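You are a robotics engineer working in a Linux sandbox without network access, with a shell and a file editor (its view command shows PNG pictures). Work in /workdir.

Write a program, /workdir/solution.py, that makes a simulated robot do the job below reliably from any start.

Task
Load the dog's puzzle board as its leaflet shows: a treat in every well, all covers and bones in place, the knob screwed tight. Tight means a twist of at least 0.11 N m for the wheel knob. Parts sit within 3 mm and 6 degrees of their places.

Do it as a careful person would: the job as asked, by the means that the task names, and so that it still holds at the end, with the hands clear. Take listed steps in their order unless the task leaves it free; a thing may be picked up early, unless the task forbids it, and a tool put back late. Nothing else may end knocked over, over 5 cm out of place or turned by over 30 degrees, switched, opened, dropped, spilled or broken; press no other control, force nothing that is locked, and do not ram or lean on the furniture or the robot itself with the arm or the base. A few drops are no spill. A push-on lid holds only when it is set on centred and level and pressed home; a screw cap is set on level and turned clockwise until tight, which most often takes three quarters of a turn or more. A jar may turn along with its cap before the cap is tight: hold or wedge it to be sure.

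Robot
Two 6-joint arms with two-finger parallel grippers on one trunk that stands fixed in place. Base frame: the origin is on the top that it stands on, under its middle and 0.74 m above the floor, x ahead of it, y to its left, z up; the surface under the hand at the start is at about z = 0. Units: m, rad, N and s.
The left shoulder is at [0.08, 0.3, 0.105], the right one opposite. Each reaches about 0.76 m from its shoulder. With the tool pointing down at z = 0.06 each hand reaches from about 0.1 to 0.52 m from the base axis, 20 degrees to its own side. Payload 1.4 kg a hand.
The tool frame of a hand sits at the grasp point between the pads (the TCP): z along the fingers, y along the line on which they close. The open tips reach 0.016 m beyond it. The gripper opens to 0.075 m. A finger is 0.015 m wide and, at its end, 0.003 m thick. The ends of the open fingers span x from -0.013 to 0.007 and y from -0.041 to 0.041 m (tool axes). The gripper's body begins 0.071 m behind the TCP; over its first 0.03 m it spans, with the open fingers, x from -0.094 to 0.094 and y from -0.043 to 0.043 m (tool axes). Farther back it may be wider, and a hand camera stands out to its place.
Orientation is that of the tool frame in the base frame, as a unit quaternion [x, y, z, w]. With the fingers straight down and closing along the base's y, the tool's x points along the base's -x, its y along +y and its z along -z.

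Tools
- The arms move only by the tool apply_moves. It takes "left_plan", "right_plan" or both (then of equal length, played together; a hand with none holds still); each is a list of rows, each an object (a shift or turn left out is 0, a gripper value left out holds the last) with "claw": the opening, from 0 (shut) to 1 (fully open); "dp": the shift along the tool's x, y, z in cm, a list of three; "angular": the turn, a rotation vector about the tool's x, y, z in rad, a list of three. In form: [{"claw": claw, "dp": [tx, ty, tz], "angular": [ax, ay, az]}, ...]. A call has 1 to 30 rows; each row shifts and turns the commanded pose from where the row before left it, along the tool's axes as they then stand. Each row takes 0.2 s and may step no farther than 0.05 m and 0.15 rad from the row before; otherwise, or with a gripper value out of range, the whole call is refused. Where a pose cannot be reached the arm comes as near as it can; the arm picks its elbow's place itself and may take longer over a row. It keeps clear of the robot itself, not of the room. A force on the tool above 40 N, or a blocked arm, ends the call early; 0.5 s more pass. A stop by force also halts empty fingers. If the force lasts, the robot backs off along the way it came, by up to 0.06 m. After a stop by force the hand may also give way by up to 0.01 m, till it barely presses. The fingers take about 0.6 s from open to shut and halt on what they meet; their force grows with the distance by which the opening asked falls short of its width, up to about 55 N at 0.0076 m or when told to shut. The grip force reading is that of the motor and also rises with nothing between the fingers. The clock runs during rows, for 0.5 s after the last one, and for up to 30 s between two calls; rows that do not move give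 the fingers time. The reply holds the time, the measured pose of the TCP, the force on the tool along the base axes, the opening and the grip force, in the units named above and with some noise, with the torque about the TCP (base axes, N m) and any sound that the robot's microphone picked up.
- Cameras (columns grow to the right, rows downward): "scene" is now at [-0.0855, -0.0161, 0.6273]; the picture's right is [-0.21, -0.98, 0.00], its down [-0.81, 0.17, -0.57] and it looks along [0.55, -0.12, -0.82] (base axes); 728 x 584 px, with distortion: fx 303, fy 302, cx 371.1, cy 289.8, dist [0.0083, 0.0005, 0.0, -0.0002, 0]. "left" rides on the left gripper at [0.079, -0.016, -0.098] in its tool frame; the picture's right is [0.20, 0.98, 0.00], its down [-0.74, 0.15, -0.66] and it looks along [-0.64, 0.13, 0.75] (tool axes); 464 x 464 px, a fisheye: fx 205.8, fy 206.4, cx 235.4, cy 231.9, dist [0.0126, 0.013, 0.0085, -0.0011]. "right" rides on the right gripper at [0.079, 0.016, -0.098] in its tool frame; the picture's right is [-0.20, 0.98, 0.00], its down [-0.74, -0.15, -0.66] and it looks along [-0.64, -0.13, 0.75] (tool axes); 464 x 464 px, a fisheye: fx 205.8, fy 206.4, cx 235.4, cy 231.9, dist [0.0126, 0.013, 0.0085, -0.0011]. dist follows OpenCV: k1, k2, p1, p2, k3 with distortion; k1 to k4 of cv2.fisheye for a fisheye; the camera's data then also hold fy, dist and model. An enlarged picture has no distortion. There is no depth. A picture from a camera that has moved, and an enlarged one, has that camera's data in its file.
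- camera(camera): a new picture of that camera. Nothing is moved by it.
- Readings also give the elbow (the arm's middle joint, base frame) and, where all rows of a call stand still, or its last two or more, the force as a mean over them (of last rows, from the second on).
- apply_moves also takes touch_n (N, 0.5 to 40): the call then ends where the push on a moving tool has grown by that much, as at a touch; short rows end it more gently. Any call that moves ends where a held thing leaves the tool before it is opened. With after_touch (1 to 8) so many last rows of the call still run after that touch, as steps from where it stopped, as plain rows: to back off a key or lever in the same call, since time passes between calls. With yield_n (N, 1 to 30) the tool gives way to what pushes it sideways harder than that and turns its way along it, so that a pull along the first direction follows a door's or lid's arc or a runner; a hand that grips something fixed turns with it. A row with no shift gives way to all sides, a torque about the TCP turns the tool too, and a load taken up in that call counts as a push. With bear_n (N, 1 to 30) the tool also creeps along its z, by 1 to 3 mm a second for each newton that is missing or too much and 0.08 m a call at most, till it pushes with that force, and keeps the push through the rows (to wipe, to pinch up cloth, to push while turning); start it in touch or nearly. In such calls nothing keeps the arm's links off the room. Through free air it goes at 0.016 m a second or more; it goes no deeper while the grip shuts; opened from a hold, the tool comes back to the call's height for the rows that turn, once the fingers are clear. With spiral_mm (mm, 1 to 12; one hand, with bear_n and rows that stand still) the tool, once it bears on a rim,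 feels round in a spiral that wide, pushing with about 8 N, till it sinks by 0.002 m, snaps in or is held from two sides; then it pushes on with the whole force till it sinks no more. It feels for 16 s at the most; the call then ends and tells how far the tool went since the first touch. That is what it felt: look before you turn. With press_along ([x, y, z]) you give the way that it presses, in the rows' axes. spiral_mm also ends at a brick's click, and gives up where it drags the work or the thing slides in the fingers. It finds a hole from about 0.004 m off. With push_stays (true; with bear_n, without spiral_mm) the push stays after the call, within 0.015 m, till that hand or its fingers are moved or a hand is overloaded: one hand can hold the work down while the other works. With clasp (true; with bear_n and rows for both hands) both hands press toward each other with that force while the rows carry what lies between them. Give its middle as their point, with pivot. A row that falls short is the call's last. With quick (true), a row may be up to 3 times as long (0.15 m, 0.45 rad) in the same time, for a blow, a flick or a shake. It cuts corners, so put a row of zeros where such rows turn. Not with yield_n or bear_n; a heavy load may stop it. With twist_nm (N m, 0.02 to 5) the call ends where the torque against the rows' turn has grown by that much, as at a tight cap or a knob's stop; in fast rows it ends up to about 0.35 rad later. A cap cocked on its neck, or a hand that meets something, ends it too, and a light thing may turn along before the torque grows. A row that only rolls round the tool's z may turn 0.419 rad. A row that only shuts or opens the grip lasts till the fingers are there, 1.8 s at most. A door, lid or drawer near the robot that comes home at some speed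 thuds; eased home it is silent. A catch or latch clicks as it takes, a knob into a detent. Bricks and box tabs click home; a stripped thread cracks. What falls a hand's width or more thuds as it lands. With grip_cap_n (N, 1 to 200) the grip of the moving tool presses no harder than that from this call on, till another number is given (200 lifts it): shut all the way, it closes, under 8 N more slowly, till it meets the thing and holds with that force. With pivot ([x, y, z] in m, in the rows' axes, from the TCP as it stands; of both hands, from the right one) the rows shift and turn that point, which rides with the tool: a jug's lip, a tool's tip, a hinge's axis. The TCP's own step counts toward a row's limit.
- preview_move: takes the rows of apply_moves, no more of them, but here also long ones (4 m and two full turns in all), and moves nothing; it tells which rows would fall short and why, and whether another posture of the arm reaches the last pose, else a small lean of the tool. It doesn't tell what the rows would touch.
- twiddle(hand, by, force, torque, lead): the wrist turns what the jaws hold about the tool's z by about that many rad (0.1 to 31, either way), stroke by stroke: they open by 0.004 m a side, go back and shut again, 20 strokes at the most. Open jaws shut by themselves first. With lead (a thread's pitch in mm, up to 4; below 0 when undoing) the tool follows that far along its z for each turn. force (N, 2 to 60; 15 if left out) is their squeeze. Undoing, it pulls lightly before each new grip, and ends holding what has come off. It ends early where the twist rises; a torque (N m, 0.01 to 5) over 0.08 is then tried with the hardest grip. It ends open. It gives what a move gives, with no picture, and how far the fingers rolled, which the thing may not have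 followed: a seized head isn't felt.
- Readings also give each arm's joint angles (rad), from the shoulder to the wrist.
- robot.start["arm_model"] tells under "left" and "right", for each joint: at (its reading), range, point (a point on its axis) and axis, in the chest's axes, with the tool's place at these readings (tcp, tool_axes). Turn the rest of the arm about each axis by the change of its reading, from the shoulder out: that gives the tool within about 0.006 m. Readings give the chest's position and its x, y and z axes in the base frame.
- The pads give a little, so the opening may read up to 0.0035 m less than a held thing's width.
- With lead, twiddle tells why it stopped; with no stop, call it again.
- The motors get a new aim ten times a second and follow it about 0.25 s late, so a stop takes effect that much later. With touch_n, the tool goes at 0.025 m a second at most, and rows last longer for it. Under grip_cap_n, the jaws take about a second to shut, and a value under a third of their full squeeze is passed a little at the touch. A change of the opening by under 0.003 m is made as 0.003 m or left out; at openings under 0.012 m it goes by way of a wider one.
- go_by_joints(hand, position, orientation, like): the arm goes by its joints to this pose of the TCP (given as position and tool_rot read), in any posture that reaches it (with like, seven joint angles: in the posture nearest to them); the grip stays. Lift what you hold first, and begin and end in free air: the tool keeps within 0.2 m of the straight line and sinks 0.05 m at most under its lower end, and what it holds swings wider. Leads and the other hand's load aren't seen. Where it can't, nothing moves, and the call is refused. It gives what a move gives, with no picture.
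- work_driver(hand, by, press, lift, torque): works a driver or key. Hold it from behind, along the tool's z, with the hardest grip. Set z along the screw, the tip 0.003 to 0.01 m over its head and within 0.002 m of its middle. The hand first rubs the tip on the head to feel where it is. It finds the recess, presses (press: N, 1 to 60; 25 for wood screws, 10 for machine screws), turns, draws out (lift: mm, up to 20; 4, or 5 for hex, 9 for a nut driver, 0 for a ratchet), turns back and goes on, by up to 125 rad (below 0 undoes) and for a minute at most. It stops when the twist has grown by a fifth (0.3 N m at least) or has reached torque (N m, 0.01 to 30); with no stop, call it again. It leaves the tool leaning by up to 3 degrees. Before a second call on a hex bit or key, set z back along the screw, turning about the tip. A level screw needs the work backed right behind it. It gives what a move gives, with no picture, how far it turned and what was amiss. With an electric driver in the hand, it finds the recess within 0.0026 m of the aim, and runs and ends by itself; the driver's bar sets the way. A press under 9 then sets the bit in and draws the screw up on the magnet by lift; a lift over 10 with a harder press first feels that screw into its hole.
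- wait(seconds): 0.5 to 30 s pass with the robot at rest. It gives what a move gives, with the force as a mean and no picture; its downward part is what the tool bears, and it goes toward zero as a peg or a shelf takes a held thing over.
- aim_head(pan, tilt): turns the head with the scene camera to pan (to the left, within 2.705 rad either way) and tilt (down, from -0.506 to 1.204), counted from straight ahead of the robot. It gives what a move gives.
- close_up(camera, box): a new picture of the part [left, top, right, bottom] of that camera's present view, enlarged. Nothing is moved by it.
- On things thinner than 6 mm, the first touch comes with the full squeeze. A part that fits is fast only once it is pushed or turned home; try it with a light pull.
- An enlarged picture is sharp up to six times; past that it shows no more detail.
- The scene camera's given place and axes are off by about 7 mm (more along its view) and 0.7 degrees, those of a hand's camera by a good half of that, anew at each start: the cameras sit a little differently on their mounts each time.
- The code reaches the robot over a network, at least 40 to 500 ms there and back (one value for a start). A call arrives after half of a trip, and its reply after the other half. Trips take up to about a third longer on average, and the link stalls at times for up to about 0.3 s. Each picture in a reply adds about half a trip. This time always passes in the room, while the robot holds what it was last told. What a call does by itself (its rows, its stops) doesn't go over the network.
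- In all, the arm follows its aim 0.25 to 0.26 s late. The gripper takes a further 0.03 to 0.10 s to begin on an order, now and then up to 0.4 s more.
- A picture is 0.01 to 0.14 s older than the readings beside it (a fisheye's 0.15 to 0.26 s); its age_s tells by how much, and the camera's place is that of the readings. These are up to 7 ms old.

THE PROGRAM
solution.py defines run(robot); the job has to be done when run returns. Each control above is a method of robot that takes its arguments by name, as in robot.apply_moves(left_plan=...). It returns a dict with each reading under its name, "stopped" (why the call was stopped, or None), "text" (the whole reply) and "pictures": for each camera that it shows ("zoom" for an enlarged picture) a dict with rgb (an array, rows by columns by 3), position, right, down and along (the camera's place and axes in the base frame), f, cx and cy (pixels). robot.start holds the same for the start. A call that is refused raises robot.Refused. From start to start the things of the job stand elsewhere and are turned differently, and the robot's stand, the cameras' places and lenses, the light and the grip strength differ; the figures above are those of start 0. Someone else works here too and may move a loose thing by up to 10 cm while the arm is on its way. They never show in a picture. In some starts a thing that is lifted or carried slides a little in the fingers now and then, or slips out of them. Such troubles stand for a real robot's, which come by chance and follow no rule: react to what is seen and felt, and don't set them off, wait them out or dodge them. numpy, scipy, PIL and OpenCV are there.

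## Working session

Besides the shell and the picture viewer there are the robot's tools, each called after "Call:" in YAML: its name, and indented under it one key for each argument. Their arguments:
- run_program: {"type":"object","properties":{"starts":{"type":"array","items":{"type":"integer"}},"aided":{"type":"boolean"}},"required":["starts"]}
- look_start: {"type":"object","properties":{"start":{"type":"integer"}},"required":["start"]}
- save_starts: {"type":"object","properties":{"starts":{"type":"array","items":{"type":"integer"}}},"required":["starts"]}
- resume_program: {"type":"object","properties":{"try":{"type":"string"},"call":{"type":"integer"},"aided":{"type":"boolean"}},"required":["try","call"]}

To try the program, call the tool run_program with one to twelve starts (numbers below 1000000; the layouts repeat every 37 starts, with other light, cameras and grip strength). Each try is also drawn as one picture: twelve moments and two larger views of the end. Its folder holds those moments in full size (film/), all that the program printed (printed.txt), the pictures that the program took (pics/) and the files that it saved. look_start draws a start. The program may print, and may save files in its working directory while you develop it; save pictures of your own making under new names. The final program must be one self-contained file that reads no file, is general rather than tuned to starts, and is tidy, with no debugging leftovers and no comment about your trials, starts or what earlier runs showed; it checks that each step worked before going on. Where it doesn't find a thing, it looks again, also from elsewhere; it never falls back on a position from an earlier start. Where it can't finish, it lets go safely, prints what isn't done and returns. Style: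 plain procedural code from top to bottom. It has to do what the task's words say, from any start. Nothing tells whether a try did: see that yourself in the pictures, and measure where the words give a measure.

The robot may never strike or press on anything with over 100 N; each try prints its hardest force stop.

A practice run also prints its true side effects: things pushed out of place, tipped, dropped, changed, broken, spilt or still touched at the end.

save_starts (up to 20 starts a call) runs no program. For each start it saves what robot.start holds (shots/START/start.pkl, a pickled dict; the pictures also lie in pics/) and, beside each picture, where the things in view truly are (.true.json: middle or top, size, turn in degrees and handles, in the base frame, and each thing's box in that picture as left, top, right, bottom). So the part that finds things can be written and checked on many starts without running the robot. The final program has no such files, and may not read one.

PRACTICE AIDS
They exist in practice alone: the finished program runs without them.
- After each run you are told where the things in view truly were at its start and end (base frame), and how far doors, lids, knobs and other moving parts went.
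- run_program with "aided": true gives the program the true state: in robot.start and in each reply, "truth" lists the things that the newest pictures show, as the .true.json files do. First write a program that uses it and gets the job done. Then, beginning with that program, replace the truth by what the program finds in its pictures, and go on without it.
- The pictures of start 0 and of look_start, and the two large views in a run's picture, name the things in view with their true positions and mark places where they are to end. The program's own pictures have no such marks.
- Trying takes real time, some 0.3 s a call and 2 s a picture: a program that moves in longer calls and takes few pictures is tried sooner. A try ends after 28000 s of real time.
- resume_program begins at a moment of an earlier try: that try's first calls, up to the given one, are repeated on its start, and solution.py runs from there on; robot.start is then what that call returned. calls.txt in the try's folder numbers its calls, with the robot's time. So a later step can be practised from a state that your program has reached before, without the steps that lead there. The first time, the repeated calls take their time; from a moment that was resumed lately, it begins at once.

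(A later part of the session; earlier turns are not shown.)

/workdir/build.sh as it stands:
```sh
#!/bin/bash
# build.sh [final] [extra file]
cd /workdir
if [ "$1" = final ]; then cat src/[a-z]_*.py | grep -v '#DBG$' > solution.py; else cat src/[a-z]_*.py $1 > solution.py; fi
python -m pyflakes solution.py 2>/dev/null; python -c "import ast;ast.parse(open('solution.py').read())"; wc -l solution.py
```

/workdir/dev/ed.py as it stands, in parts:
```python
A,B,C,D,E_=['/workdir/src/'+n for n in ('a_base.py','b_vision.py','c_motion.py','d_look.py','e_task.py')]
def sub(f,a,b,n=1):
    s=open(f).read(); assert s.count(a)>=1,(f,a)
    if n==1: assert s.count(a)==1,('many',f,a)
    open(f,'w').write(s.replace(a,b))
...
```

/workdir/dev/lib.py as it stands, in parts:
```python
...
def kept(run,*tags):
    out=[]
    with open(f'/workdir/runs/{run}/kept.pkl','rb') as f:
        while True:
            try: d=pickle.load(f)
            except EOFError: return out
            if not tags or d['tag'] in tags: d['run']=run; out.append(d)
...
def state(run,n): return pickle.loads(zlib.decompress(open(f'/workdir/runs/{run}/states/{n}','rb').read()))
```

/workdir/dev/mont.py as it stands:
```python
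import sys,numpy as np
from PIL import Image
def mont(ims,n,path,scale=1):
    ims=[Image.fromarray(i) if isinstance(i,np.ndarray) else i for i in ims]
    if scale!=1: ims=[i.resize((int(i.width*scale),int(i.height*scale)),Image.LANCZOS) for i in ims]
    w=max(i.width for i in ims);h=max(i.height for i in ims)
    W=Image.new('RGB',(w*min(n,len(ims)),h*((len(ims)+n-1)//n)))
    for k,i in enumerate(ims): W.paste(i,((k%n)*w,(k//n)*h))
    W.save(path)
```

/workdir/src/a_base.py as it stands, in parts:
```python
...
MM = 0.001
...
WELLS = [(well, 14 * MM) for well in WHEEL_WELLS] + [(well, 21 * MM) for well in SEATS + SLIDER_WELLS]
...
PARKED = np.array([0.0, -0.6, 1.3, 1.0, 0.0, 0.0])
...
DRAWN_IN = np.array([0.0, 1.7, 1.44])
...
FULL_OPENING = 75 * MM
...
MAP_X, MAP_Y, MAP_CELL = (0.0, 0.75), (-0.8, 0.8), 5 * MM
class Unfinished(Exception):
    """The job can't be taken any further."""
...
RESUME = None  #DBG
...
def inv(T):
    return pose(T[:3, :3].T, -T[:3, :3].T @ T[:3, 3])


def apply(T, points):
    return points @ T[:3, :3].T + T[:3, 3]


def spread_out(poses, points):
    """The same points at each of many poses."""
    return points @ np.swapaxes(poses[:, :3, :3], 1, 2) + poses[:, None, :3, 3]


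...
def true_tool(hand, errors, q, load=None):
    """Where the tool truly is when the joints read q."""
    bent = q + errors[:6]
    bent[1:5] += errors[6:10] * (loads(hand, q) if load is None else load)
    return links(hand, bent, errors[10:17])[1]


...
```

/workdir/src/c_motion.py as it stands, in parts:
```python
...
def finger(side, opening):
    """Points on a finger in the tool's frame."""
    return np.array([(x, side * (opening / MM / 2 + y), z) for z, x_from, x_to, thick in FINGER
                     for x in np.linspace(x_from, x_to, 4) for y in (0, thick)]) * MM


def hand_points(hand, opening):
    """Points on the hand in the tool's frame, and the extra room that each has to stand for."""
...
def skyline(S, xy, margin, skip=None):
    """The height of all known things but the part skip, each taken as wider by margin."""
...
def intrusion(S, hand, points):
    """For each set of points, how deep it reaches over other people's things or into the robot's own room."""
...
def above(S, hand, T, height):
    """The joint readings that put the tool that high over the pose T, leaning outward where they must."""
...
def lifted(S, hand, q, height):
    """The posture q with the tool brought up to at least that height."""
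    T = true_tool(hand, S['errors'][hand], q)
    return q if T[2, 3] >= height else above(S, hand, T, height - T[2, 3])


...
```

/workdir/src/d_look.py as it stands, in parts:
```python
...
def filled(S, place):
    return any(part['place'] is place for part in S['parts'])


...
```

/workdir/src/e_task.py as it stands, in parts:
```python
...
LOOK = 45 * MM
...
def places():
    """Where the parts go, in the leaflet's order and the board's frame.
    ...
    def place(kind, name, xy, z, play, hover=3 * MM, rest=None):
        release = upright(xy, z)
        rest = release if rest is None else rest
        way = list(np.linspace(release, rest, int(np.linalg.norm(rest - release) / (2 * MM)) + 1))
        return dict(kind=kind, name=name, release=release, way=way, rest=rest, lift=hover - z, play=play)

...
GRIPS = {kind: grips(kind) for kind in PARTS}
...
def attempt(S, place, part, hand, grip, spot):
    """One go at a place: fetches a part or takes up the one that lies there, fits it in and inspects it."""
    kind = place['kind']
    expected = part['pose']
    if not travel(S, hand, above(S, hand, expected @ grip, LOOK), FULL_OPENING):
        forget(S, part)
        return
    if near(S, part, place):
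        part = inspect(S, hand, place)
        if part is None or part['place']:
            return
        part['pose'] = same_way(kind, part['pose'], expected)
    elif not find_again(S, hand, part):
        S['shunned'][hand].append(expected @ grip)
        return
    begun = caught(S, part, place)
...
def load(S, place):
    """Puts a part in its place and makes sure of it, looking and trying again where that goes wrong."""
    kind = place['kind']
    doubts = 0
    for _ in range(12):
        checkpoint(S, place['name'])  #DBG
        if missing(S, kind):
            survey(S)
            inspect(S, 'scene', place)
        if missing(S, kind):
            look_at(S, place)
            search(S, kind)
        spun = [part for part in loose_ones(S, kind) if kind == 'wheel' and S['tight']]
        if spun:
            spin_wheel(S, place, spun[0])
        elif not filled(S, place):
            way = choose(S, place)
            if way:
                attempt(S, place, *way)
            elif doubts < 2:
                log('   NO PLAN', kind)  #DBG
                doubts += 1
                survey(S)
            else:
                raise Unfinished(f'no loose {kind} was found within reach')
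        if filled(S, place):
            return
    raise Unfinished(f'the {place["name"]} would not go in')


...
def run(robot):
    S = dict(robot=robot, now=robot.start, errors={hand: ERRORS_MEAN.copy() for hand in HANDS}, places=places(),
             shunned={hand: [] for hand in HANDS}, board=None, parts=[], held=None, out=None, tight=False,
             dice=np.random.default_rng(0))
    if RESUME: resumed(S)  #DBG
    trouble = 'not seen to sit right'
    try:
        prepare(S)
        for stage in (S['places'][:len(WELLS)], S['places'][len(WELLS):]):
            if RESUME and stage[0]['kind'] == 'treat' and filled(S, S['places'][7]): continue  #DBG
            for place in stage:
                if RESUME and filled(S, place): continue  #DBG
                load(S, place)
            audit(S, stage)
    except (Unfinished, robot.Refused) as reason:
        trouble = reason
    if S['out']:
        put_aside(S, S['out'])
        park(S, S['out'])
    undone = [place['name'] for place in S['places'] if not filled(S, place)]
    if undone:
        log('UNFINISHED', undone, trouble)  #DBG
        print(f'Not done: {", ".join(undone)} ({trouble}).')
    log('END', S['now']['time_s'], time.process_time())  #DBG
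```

View /workdir/pics/span.png

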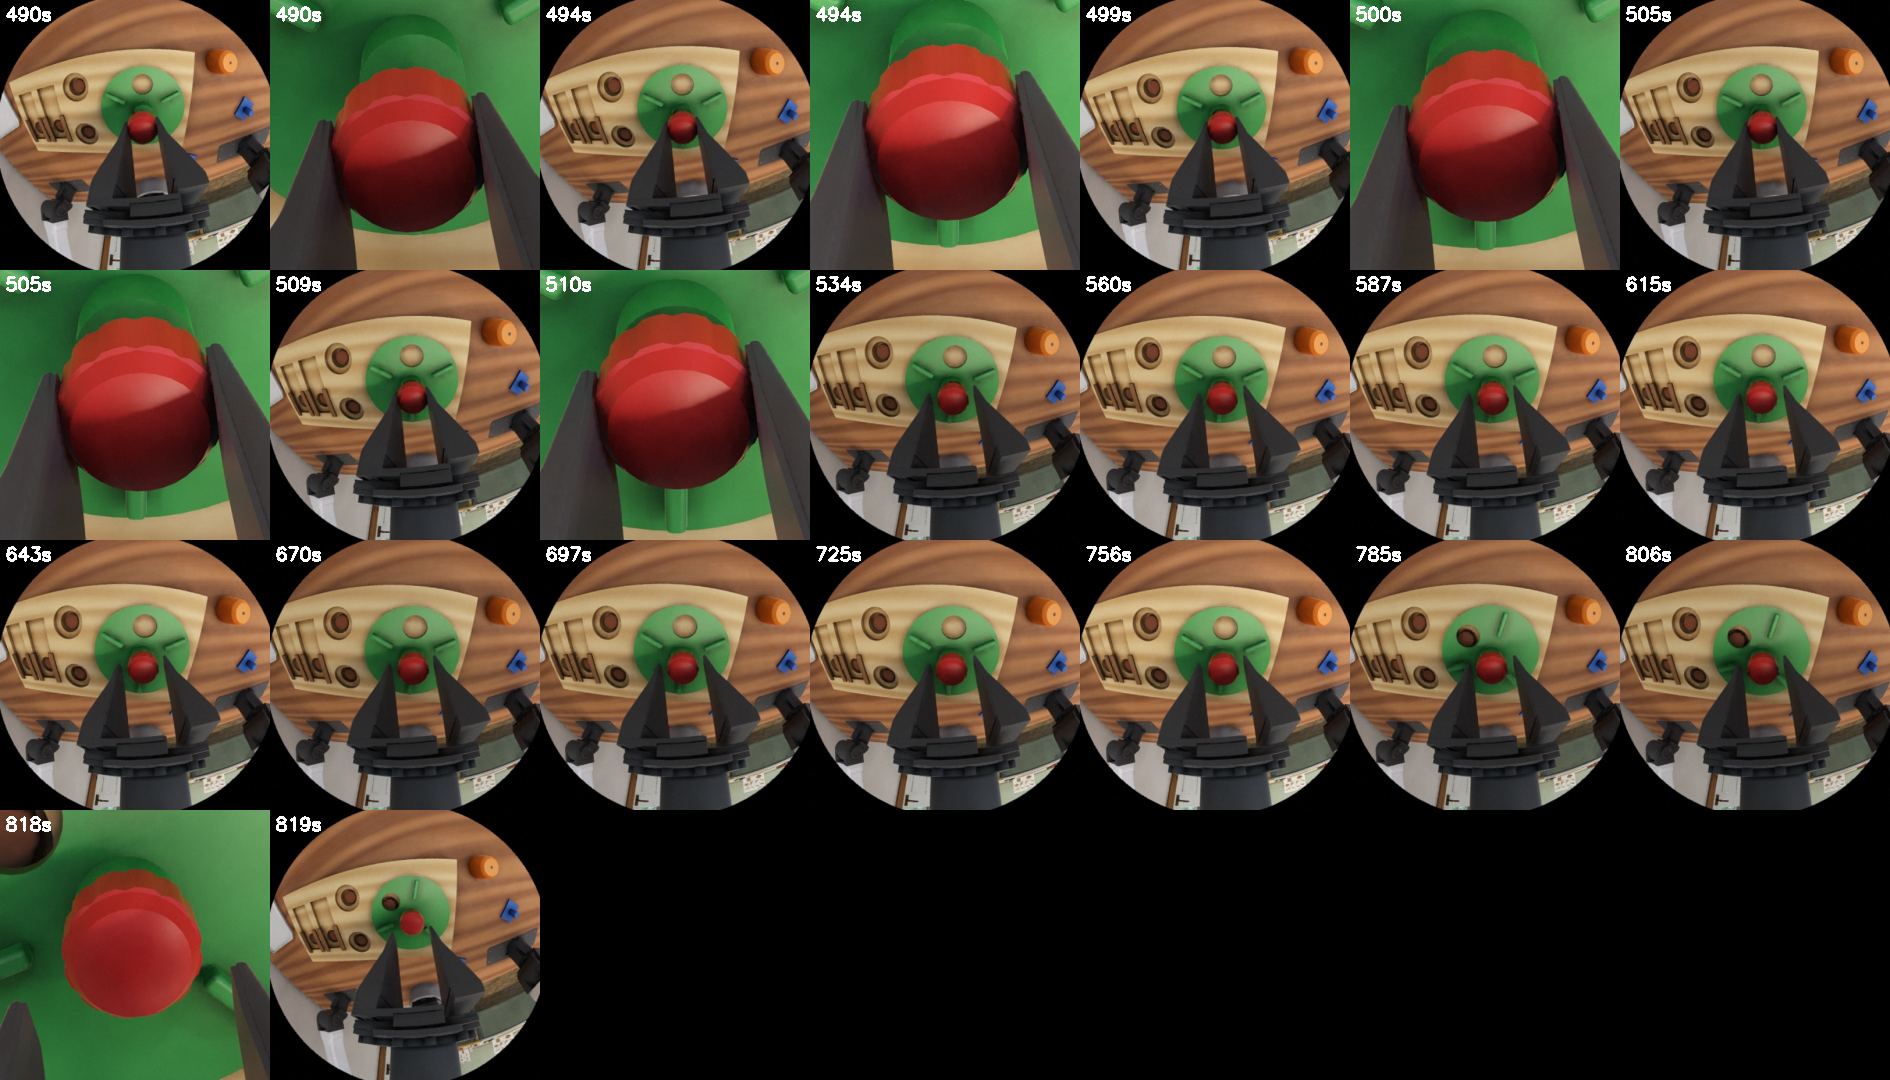

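```bash
cd /workdir && grep -n "SOLIDS" -B1 -A22 src/b_vision.py | sed -n 1,70p; grep -l "spin wheel" runs/*/log.txt | head -20
```

```text
350-# Each part as a union of convex solids; of the wheel only its bright upper face counts.
351:SOLIDS = {
352-    'treat': [turned_solid((10.4, 0), (10.85, 1.5), (10.85, 9.7), (8.5, 12))],
353-    'wheel': [turned_solid((62, 5.7))],
354-    'knob': [turned_solid((15.9, 0), (15.9, 13), (13, 18.5), (6, 20.6))],
355-    'cup': [turned_solid((22.1, 0), (22.1, 7.1), (18.15, 35.1), (13.5, 41))],
356-    'slider': [bevelled_plate(20, 22.9, 5.6), turned_solid((7.9, 5), (7.9, 23), (6.2, 27))],
357-    'bone': [turned_solid((10.1, 0), (10.5, 1), (10.5, 19.9), (8.6, 22), centre=(x, y))
358-             for x in (-9, 9) for y in (-15.2, 15.2)] + [box((-8.7, 8.7), (-15, 15), (0, 20.5)) * MM],
359-}
360-WHEEL_HUB = turned_solid((14, 6), (14, 23))
361-
362-# Outlines within a part: the wheel's hole and the dark dot on a cup.
363-HOLES = {'wheel': ring(14 * MM, 5.7 * MM, (0, -38 * MM)), 'cup': ring(2.4 * MM, 40.4 * MM)}
364-
365-# What an edge of a glossy part counts for where a highlight hides its colour.
366-GLOSS = 0.1
367-
368-
369-def add_falls():
370-    """Lists each way of lying fallen as a kind of its own, whose frame lies on the table under the pinch."""
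371-    for kind, (turn, tip, pinch, width) in FALLS.items():
372-        R = ry(tip * DEG) @ rz(turn * DEG)
373-        lie = pose(R, -R @ pinch * MM)
374:        points = apply(lie, np.vstack(SOLIDS[sort_of(kind)]))
375-        lie = raised(lie, -points[:, 2].min())
376:        SOLIDS[kind] = [apply(lie, solid) for solid in SOLIDS[sort_of(kind)]]
377-        PARTS[kind] = dict(PARTS[sort_of(kind)], radius=distance(points, (0, 0)).max(), height=np.ptp(points[:, 2]),
378-                           lie=lie, rough=0.5 * MM, width=width * MM, tip=-points[:, 2].min() - 6 * MM,
379-                           period=0 if tip == 180 else 2 * np.pi)
380-
381-
382-add_falls()
383-
384-
385-def flatten(T, points):
386-    seen = apply(T, points)
387-    return seen[:, :2] / np.maximum(seen[:, 2:], 0.01)
388-
389-
390-def within(corners, spots, margin):
391-    """Which spots lie inside a convex polygon whose corners run as those of cv2.convexHull do."""
392-    sides = np.roll(corners, -1, 0) - corners
393-    sides /= np.hypot(*sides.T)[:, None] + 1e-12
394-    toward = spots[:, None] - corners[None]
395-    return (sides[:, 0] * toward[..., 1] - sides[:, 1] * toward[..., 0]).min(1) > margin
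396-
397-
398-def part_outline(pic, kind, T):
--
410-
411:    if apply(T, np.vstack(SOLIDS[kind]))[:, 2].min() < 0.02:
412-        return np.zeros((0, 3)), np.zeros((0, 2)), np.zeros((0, 2))
413:    hulls = [hull(solid) for solid in SOLIDS[kind]]
414-    pieces = []
415-    for corners in hulls:
416-        points, sides = walk(corners)
417-        for other in hulls:
418-            if other is not corners:
419-                keep = ~within(flatten(T, other), flatten(T, points), -0.002)
420-                points, sides = points[keep], sides[keep]
421-        pieces.append((points, sides))
422-    if kind in HOLES and inv(T)[2, 3] > PARTS[kind]['height'] + 0.3 * np.linalg.norm(T[:3, 3]):
423-        points, sides = walk(hull(HOLES[kind]))
424-        keep = ~within(flatten(T, hull(WHEEL_HUB)), flatten(T, points), -0.002) | (kind != 'wheel')
425-        pieces.append((points[keep], -sides[keep]))
426-    points, sides = (np.vstack(part) for part in zip(*pieces))
427-    uv = project(pic, apply(T, points))
428-    along = project(pic, apply(T, points + 0.01 * sides)) - uv
429-    normals = np.c_[along[:, 1], -along[:, 0]] / (np.hypot(*along.T)[:, None] + 1e-12)
runs/025_start19/log.txt
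runs/034_start58/log.txt
runs/043_start840457/log.txt
```

```bash
cd /workdir && for r in 025_start19 034_start58; do echo $r; grep -n "WHEEL\|NOT SEATED wheel\|spin wheel\|plan knob\|^knob time\|check .* wheel" runs/$r/log.txt | cut -c1-150 | head -14; done; cat > /tmp/k8.py <<'EOF'
import sys; sys.path.insert(0,'/workdir/dev')
from lib import *
S=state('043_start840457',324)
for d in kept('043_start840457','handboard'):
    if 500<d['time']<820:
        B=d['pose']@d['board']; t=inv(B)@d['tool']; print(d['time'],t[:3,3]/MM-[-92,0,0], 'tip z',min(apply(t,finger(s,d['opening']))[:,2].min() for s in (-1,1))/MM)
EOF
python /tmp/k8.py; grep -n "stroke 205 of 205 turns 5.11" -A14 runs/043_start840457/log.txt | cut -c1-150
```

```text
025_start19
2:   WHEEL 1067.3 631 [(-75.0, [0.203, 0.02, 0.044])]
7:     check scene wheel 1.0 [ 0.33 -0.71  0.29  0.09 -0.04  6.84] vs [-11.6, -0.1, 0.3, -1.1]
8:   NOT SEATED wheel
23:     check right wheel 1.0 [ 0.19 -0.56  0.35  0.05  0.03  6.81] vs [-11.8, 0.0, 0.5, -1.1]
24:   NOT SEATED wheel
26:   spin wheel left 6.81 0.0
35:   WHEEL 1100.8 655 [(-82.0, [0.203, 0.02, 0.044])]
38:     check left wheel 1.0 [ 0.19 -0.36  0.25  0.14 -0.01  0.22] vs [-12.0, 0.3, 1.0, -0.6]
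44:     check scene wheel 1.0 [ 0.28 -0.41  0.29  0.08 -0.02  0.32] vs [-11.4, 0.0, 0.3, -0.6]
034_start58
357:     check left wheel 0.99 [0.78 0.05 0.32 0.08 0.03 3.69] vs [-7.6, -1.1, 1.0, -0.0]
358:knob time 468.9 call 314
359:  plan knob left 0.0 tilt 0.0 turn -120.0 from [443.67  44.37  -0.97] via False
433:   WHEEL 815.2 443 [(-86.0, [0.36, 0.351, 0.044])]
580:   WHEEL 1009.7 585 [(-85.0, [0.36, 0.352, 0.044])]
585:   WHEEL 1017.6 588 [(-85.0, [0.36, 0.353, 0.044])]
671:     check scene wheel 0.99 [-0.64  0.05  0.16  0.02  0.04  4.95] vs [-7.7, -2.2, 0.2, 0.3]
672:   NOT SEATED wheel
687:     check left wheel 0.99 [-1.11  0.2   0.29 -0.1  -0.1   5.13] vs [-8.2, -2.1, 0.5, 0.3]
688:   NOT SEATED wheel
690:   spin wheel left 5.13 0.0
703:   WHEEL 1186.2 698 [(-90.0, [0.36, 0.352, 0.044])]
706:     check left wheel 0.97 [-0.06  0.29  0.35  0.26  0.02 -0.03] vs [-7.9, -1.6, 1.0, 0.2]
712:     check scene wheel 0.99 [-0.16  0.19  0.16  0.01  0.05 -0.01] vs [-7.5, -1.7, 0.2, 0.3]
504.9 [-0.22 -1.31 55.86] tip z 38.965193638971826
509.0 [ 0.31 -1.31 50.33] tip z 33.42277484360001
533.4 [ 0.83 -1.93 48.27] tip z 31.235076842919973
559.8 [-0.03 -2.36 48.73] tip z 31.715172326901207
587.1 [ 0.85 -1.2  46.49] tip z 29.444926211870545
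615.0 [-0.77 -0.69 46.5 ] tip z 29.42370861633347
643.3 [ 0.86 -0.7  46.12] tip z 29.109723097579568
670.2 [ 1.07 -1.71 45.2 ] tip z 28.133953596249366
697.1 [ 0.81 -0.89 44.29] tip z 27.11448421851098
724.5 [-0.53 -1.93 42.59] tip z 25.537208171242515
756.2 [ 1.35 -2.41 43.05] tip z 26.061165596444063
784.7 [-0.46 -1.17 42.59] tip z 25.488577812419354
806.3 [ 0.58 -2.   42.01] tip z 25.053830702053872
818.3 [ 1.17 -1.51 83.58] tip z 66.2546007927438
422:     stroke 205 of 205 turns 5.11 felt 0.04 None [0.7, 0.5, 0.3] vs [-3.0, 8.2, 1.1, 0.0]
423-      board 401 424 [0.06 0.32 0.3  0.03 0.02 0.02]
424-      settle [ 0.6  -0.02 -0.36] [ 0.01 -0.02  0.07]
425-     stroke 205 of 205 turns 5.68 felt 0.03 None [1.5, 2.5, 0.4] vs [-1.9, 8.0, 0.1, 0.0]
426-      board 405 424 [ 0.   -0.41  0.23 -0.08 -0.07  0.17]
427-      settle [ 0.05  0.34 -0.51] [0.23 0.08 0.13]
428-   STOPPED apply_moves 797.4 stopped in row 30 (right hand): the torque grew by the amount asked; the commanded pose is now the measured one
429-     stroke 140 of 205 turns 6.07 felt -0.01 None [-0.7, -0.7, 0.3] vs [-1.8, 7.0, -0.2, 0.0]
430-      board 405 428 [-0.01  0.07  0.47 -0.02 -0.03 -0.01]
431-      settle [-0.14 -0.47 -0.44] [ 0.01 -0.14 -0.  ]
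432-     stroke 10 of 60 turns 6.1 felt 0.31 0.24 [0.9, 1.2, 0.3] vs [-1.9, 8.3, 0.5, 0.0]
433-   WHEEL 816.0 460 [(120.0, [0.254, -0.051, 0.044])]
434-      board 459 483 [0.25 1.14 0.09 0.02 0.05 0.04]
435-     check right knob 0.98 [-0.01  0.06  0.68 -0.09  0.04  0.  ] vs [-2.5, 8.4, 0.8, 0.0]
436-cup 1 time 818.3 call 464
```

```bash
cd /workdir && python - <<'EOF'
import sys; sys.path.insert(0,'dev')
from ed import *
sub(E_,"""        for stage in (S['places'][:len(WELLS)], S['places'][len(WELLS):]):
""","""        treats, covers = S['places'][:len(WELLS)], S['places'][len(WELLS):]
        for stage in (treats, [place for place in covers if place['kind'] in ('wheel', 'knob')], covers):
""")
sub(E_,"""                if RESUME and filled(S, place): continue  #DBG
""","")
sub(E_,"""    kind = place['kind']
    doubts = 0
    for _ in range(12):
        checkpoint""","""    kind = place['kind']
    doubts = 0
    for _ in range(12):
        if filled(S, place):
            return
        checkpoint""")
sub(E_,"""        if filled(S, place):
            return
    raise Unfinished(f'the {place["name"]} would not go in')""","""    if not filled(S, place):
        raise Unfinished(f'the {place["name"]} would not go in')""")
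EOF
grep -n "^def load" -A32 src/e_task.py; ./resume.sh 043_start751053 341
```

```text
612:def load(S, place):
613-    """Puts a part in its place and makes sure of it, looking and trying again where that goes wrong."""
614-    kind = place['kind']
615-    doubts = 0
616-    for _ in range(12):
617-        if filled(S, place):
618-            return
619-        checkpoint(S, place['name'])  #DBG
620-        if missing(S, kind):
621-            survey(S)
622-            inspect(S, 'scene', place)
623-        if missing(S, kind):
624-            look_at(S, place)
625-            search(S, kind)
626-        spun = [part for part in loose_ones(S, kind) if kind == 'wheel' and S['tight']]
627-        if spun:
628-            spin_wheel(S, place, spun[0])
629-        elif not filled(S, place):
630-            way = choose(S, place)
631-            if way:
632-                attempt(S, place, *way)
633-            elif doubts < 2:
634-                log('   NO PLAN', kind)  #DBG
635-                doubts += 1
636-                survey(S)
637-            else:
638-                raise Unfinished(f'no loose {kind} was found within reach')
639-    if not filled(S, place):
640-        raise Unfinished(f'the {place["name"]} would not go in')
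641-
642-
643-def audit(S, stage):
644-    """Looks over some places once more, from the head and in doubt from nearer, and puts right what is amiss."""
2330 solution.py
87480
```

Call:
resume_program:
  try: "043_start751053"
  call: 341
  aided: true

```text
start 751053: the program ran to its end; ended at 1302 s after 464 calls; force stops 0; side effects: none; picture: runs/046_start751053/film.png
truly, at the start (base frame, m): puzzle board middle [0.293, 0.021, 0.033], turned 179.0 degrees; dog treat middle [0.324, 0.333, 0.01], turned -122.0 degrees; dog treat middle [0.379, 0.331, 0.01], turned -99.0 degrees; dog treat middle [0.408, 0.378, 0.01], turned -76.0 degrees; dog treat middle [0.382, 0.426, 0.01], turned -53.0 degrees; dog treat middle [0.327, 0.428, 0.01], turned -30.0 degrees; dog treat middle [0.298, 0.381, 0.01], turned -7.0 degrees; dog treat middle [0.353, 0.38, 0.01], turned 16.0 degrees; puzzle wheel middle [0.492, -0.188, 0.011], turned -177.0 degrees; hiding cup middle [0.358, 0.192, 0.021], turned 143.0 degrees; hiding cup middle [0.472, 0.196, 0.021], turned -107.0 degrees; puzzle slider middle [0.315, -0.208, 0.014], turned -169.0 degrees; locking bone middle [0.157, -0.233, 0.011], turned -49.0 degrees; puzzle slider middle [0.359, -0.322, 0.014], turned 12.0 degrees; locking bone middle [0.203, -0.339, 0.011], turned -102.0 degrees; wheel knob middle [0.528, 0.007, 0.011], turned 26.0 degrees
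truly, at the end (base frame, m): puzzle board middle [0.294, 0.021, 0.033], turned 179.0 degrees; puzzle wheel middle [0.385, 0.019, 0.044], turned 179.0 degrees; hiding cup middle [0.287, 0.062, 0.047], turned 142.0 degrees; hiding cup middle [0.285, -0.021, 0.047], turned -137.0 degrees; puzzle slider middle [0.226, -0.006, 0.04], turned 179.0 degrees; locking bone middle [0.169, 0.049, 0.037], turned 0.0 degrees; puzzle slider middle [0.168, -0.005, 0.04], turned -1.0 degrees; locking bone middle [0.226, 0.048, 0.037], turned -1.0 degrees; wheel knob middle [0.386, 0.019, 0.066], turned 62.0 degrees
```

```bash
cd /workdir; head -40 runs/046_start751053/log.txt | cut -c1-200; cat dev/events.sh; dev/events.sh 046 130
```

```text
knob time 503.5 call 341
  plan knob left 7.58 tilt 35.0 turn -80.0 from [537.63   5.35  -0.56] via False
    travel left risk 25.86 height 0.1 in 0.0
      miss [5.72 2.52 5.59] [ 0.45  1.39 -3.79  2.11 -0.13 -0.07]
    spot knob left [535.63   3.35] 0.0 fit 0.91 vs [6.9, -4.2, -0.1, 0.0]
    spot knob on its side left [535.63   3.35] 0.0 fit 0.31 vs [4.1, 4.9, 0.5, 141.2]
    spot knob on its head left [535.63   3.35] 0.0 fit 0.52 vs [7.5, -1.4, -2.5, 0.0]
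        [ spot 185 ]
    near look 0.9 [0.22 0.59 0.34] vs [7.1, -3.7, 0.3, 0.0]
      settle [-1.37 -1.17 -1.95] [0.22 0.24 0.15]
      settle [-0.65 -0.29 -0.34] [0.2  0.27 0.08]
    gripped 29.1 16.4
    travel left risk 0.0 height 0.08 in 0.0
      miss [-1.    0.83  2.36] [-0.12 -0.78  0.6  -0.33 -0.27  0.24]
      board 164 168 [-1.91  0.85  0.36 -0.01  0.12 -0.09]
      held 0.74 [ 0.33  0.1   0.11 -0.15 -0.47  0.  ]
     miss [ 1.66 -0.1  17.29 -0.83 -0.6  -0.09]
      settle [0.99 0.76 3.01] [-0.06 -0.43  0.05]
      settle [ 0.43  0.27 -0.24] [-0.05 -0.06 -0.01]
      settle [ 0.43  0.27 -0.34] [-0.05 -0.06 -0.01]
      settle [-0.3  -0.06 -1.84] [ 0.11  0.48 -0.26]
      board 169 172 [-0.   -0.51 -0.2   0.08  0.15 -0.18]
      held 0.78 [-0.47  0.04 -0.    0.02 -0.8  -0.  ]
     miss [-0.31  1.1  -1.34 -0.45  0.13  0.34]
      settle [ 0.09 -0.75 -0.25] [-0.1  -0.05  0.11]
      settle [ 0.3  -0.44 -0.24] [-0.1  -0.05  0.11]
      settle [ 0.1  -0.34 -0.24] [-0.1  -0.05  0.11]
      board 166 169 [ 0.86  0.41  0.13 -0.01  0.03  0.03]
      held 0.77 [ 0.2  -0.01 -0.07  0.05 -0.27 -0.  ]
     miss [-0.75 -1.05 -0.64 -0.19 -0.13 -0.07]
      settle [-1.23  0.05 -0.76] [ 0.11  0.33 -0.14]
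      settle [-0.78 -0.85 -0.41] [ 0.1  -0.04 -0.09]
      settle [ 0.23  0.17 -0.38] [ 0.02 -0.15 -0.17]
      board 166 168 [ 1.07  0.28  0.14 -0.06  0.07  0.25]
      held 0.76 [ 0.08  0.   -0.04  0.02 -0.13 -0.  ]
     miss [-0.75 -0.38 -0.42 -0.25  0.01 -0.12]
      settle [-1.34  0.47 -0.01] [0.19 0.25 0.11]
      settle [0.34 0.77 0.93] [ 0.05  0.02 -0.07]
      settle [1.58 0.16 1.29] [-0.14 -0.24  0.14]
      settle [ 0.2  -0.02 -0.61] [-0.19 -0.11  0.16]
#!/bin/bash
# events.sh run
for d in /workdir/runs/$1_start*; do echo "== ${d##*/}: $(awk '/ time [0-9.]* call/{sub(/ time.*/,""); name=$0; n[name]++; if(n[name]==2) printf "%s", ""} /LOST|MOVED|STUCK|NOT SEATED|BLOCKED|NO GRIP|STOPPED|UNFINISHED|TEXT|SHORT|UNJAM|NO PRESS|NO LINE/{s=$0; gsub(/ +/," ",s); printf "\n   %s:%s", name, substr(s,1,'${2:-110}')} END{printf "\n   rounds:"; for(k in n) if(n[k]>1 && k!="audit") printf " %s x%d", k, n[k]}' $d/log.txt | uniq -c | sed 's/^ *1 //' )"; done
== 046_start751053: 
   knob: STOPPED apply_moves 892.0 stopped in row 13 (left hand): the torque grew by the amount asked; the commanded pose is now the measu
   rounds:
```

```bash
cd /workdir && cat > /tmp/k9.py <<'EOF'
import sys; sys.path.insert(0,'/workdir/dev')
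from lib import *
S=state('043_start751053',341); S['places']=places()
knob=[p for p in S['parts'] if p['kind']=='knob'][0]; hand='left'
T=knob['pose']@GRIPS['knob'][9,28]; goal=above(S,hand,T,LOOK); start=PARKED
points,extra=hand_points(hand,FULL_OPENING)
for drawn_in,height in ((0,0.1),(0.5,0.1),(1,0.1),(1,0.15)):
    a,b=lifted(S,hand,start,height),lifted(S,hand,goal,height)
    inner=[np.r_[q[0],q[1:4]+drawn_in*(DRAWN_IN-q[1:4]),q[4:]] for q in (a,b)]
    corners=[start]
    for q in (a,*inner,b,goal):
        if abs(q-corners[-1]).max()>1e-6: corners.append(q)
    postures=np.vstack([np.linspace(p,q,int(abs(q-p).max()/0.08)+2) for p,q in zip(corners,corners[1:])])
    swept=spread_out(np.array([true_tool(hand,S['errors'][hand],q,np.full(4,1.0)) for q in postures]),points)
    gap=swept[...,2]-np.maximum(skyline(S,swept[...,:2],12*MM+extra,None),0.041)
    print(drawn_in,height); print(' low',(np.maximum(18*MM-gap.min(1),0)/MM).round()[-16:]); print(' intr',(intrusion(S,hand,swept)/MM).round()[-16:]); print(' xmax',(swept[...,0].max(1)/MM).round()[-16:]); print(' z at xmax',(np.take_along_axis(swept[...,2],swept[...,0].argmax(1)[:,None],1)[:,0]/MM).round()[-16:])
i=int((0.0-MAP_Y[0])/MAP_CELL); print([(round(MAP_X[0]+k*MAP_CELL,3),round(S['clutter'][k,i]/MM)) for k in range(105,130,2)])
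EOF
python /tmp/k9.py; grep -h "travel .* risk" runs/04[23]_start*/log.txt | awk '{print int($4/5)*5}' | sort -n | uniq -c
```

```text
0 0.1
 low [0. 0. 0. 0. 0. 0. 0. 0. 0. 0. 0. 0. 0. 0. 0. 4.]
 intr [ 0.  0.  0.  0.  0.  0.  0.  0.  0.  0.  1.  8. 12.  9.  9. 15.]
 xmax [440. 461. 482. 501. 518. 533. 547. 558. 567. 574. 579. 583. 586. 586. 586. 590.]
 z at xmax [429. 413. 395. 375. 354. 331. 306. 281. 254. 226. 196. 243. 212. 180. 180. 143.]
0.5 0.1
 low [0. 0. 0. 0. 0. 0. 0. 0. 0. 0. 0. 0. 0. 0. 0. 4.]
 intr [ 0.  0.  0.  0.  0.  0.  0.  0.  0.  0.  0.  0.  0.  9.  9. 15.]
 xmax [454. 463. 469. 472. 473. 474. 473. 473. 493. 514. 533. 552. 569. 586. 586. 590.]
 z at xmax [349. 334. 320. 304. 244. 228. 211. 211. 208. 204. 200. 194. 188. 180. 180. 143.]
1 0.1
 low [0. 0. 0. 0. 0. 0. 0. 0. 0. 0. 0. 0. 0. 0. 0. 4.]
 intr [ 0.  0.  0.  0.  0.  0.  0.  0.  0.  0.  0.  0.  0.  9.  9. 15.]
 xmax [364. 364. 381. 398. 414. 431. 451. 473. 493. 514. 533. 552. 569. 586. 586. 590.]
 z at xmax [394. 394. 398. 399. 400. 399. 213. 211. 208. 204. 200. 194. 188. 180. 180. 143.]
1 0.15
 low [0. 0. 0. 0. 0. 0. 0. 0. 0. 0. 0. 0. 0. 0. 0. 4.]
 intr [ 0.  0.  0.  0.  0.  0.  0.  0.  0.  0.  0.  0.  3.  3. 10. 15.]
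 xmax [365. 380. 394. 409. 426. 448. 468. 489. 508. 527. 545. 562. 579. 579. 586. 590.]
 z at xmax [394. 399. 404. 407. 226. 230. 232. 234. 235. 236. 236. 236. 235. 235. 189. 143.]
[(0.525, -68), (0.535, -59), (0.545, -49), (0.555, -40), (0.565, -30), (0.575, -20), (0.585, -10), (0.595, 5), (0.605, 15), (0.615, 25), (0.625, 35), (0.635, 45), (0.645, 55)]
   1110 0
     47 5
     72 10
     37 15
     13 20
      9 25
      1 30
      2 35
      2 40
```

```bash
cd /workdir && ./build.sh && rm -rf /tmp/src_047 && cp -r src /tmp/src_047
```

```text
2330 solution.py
```

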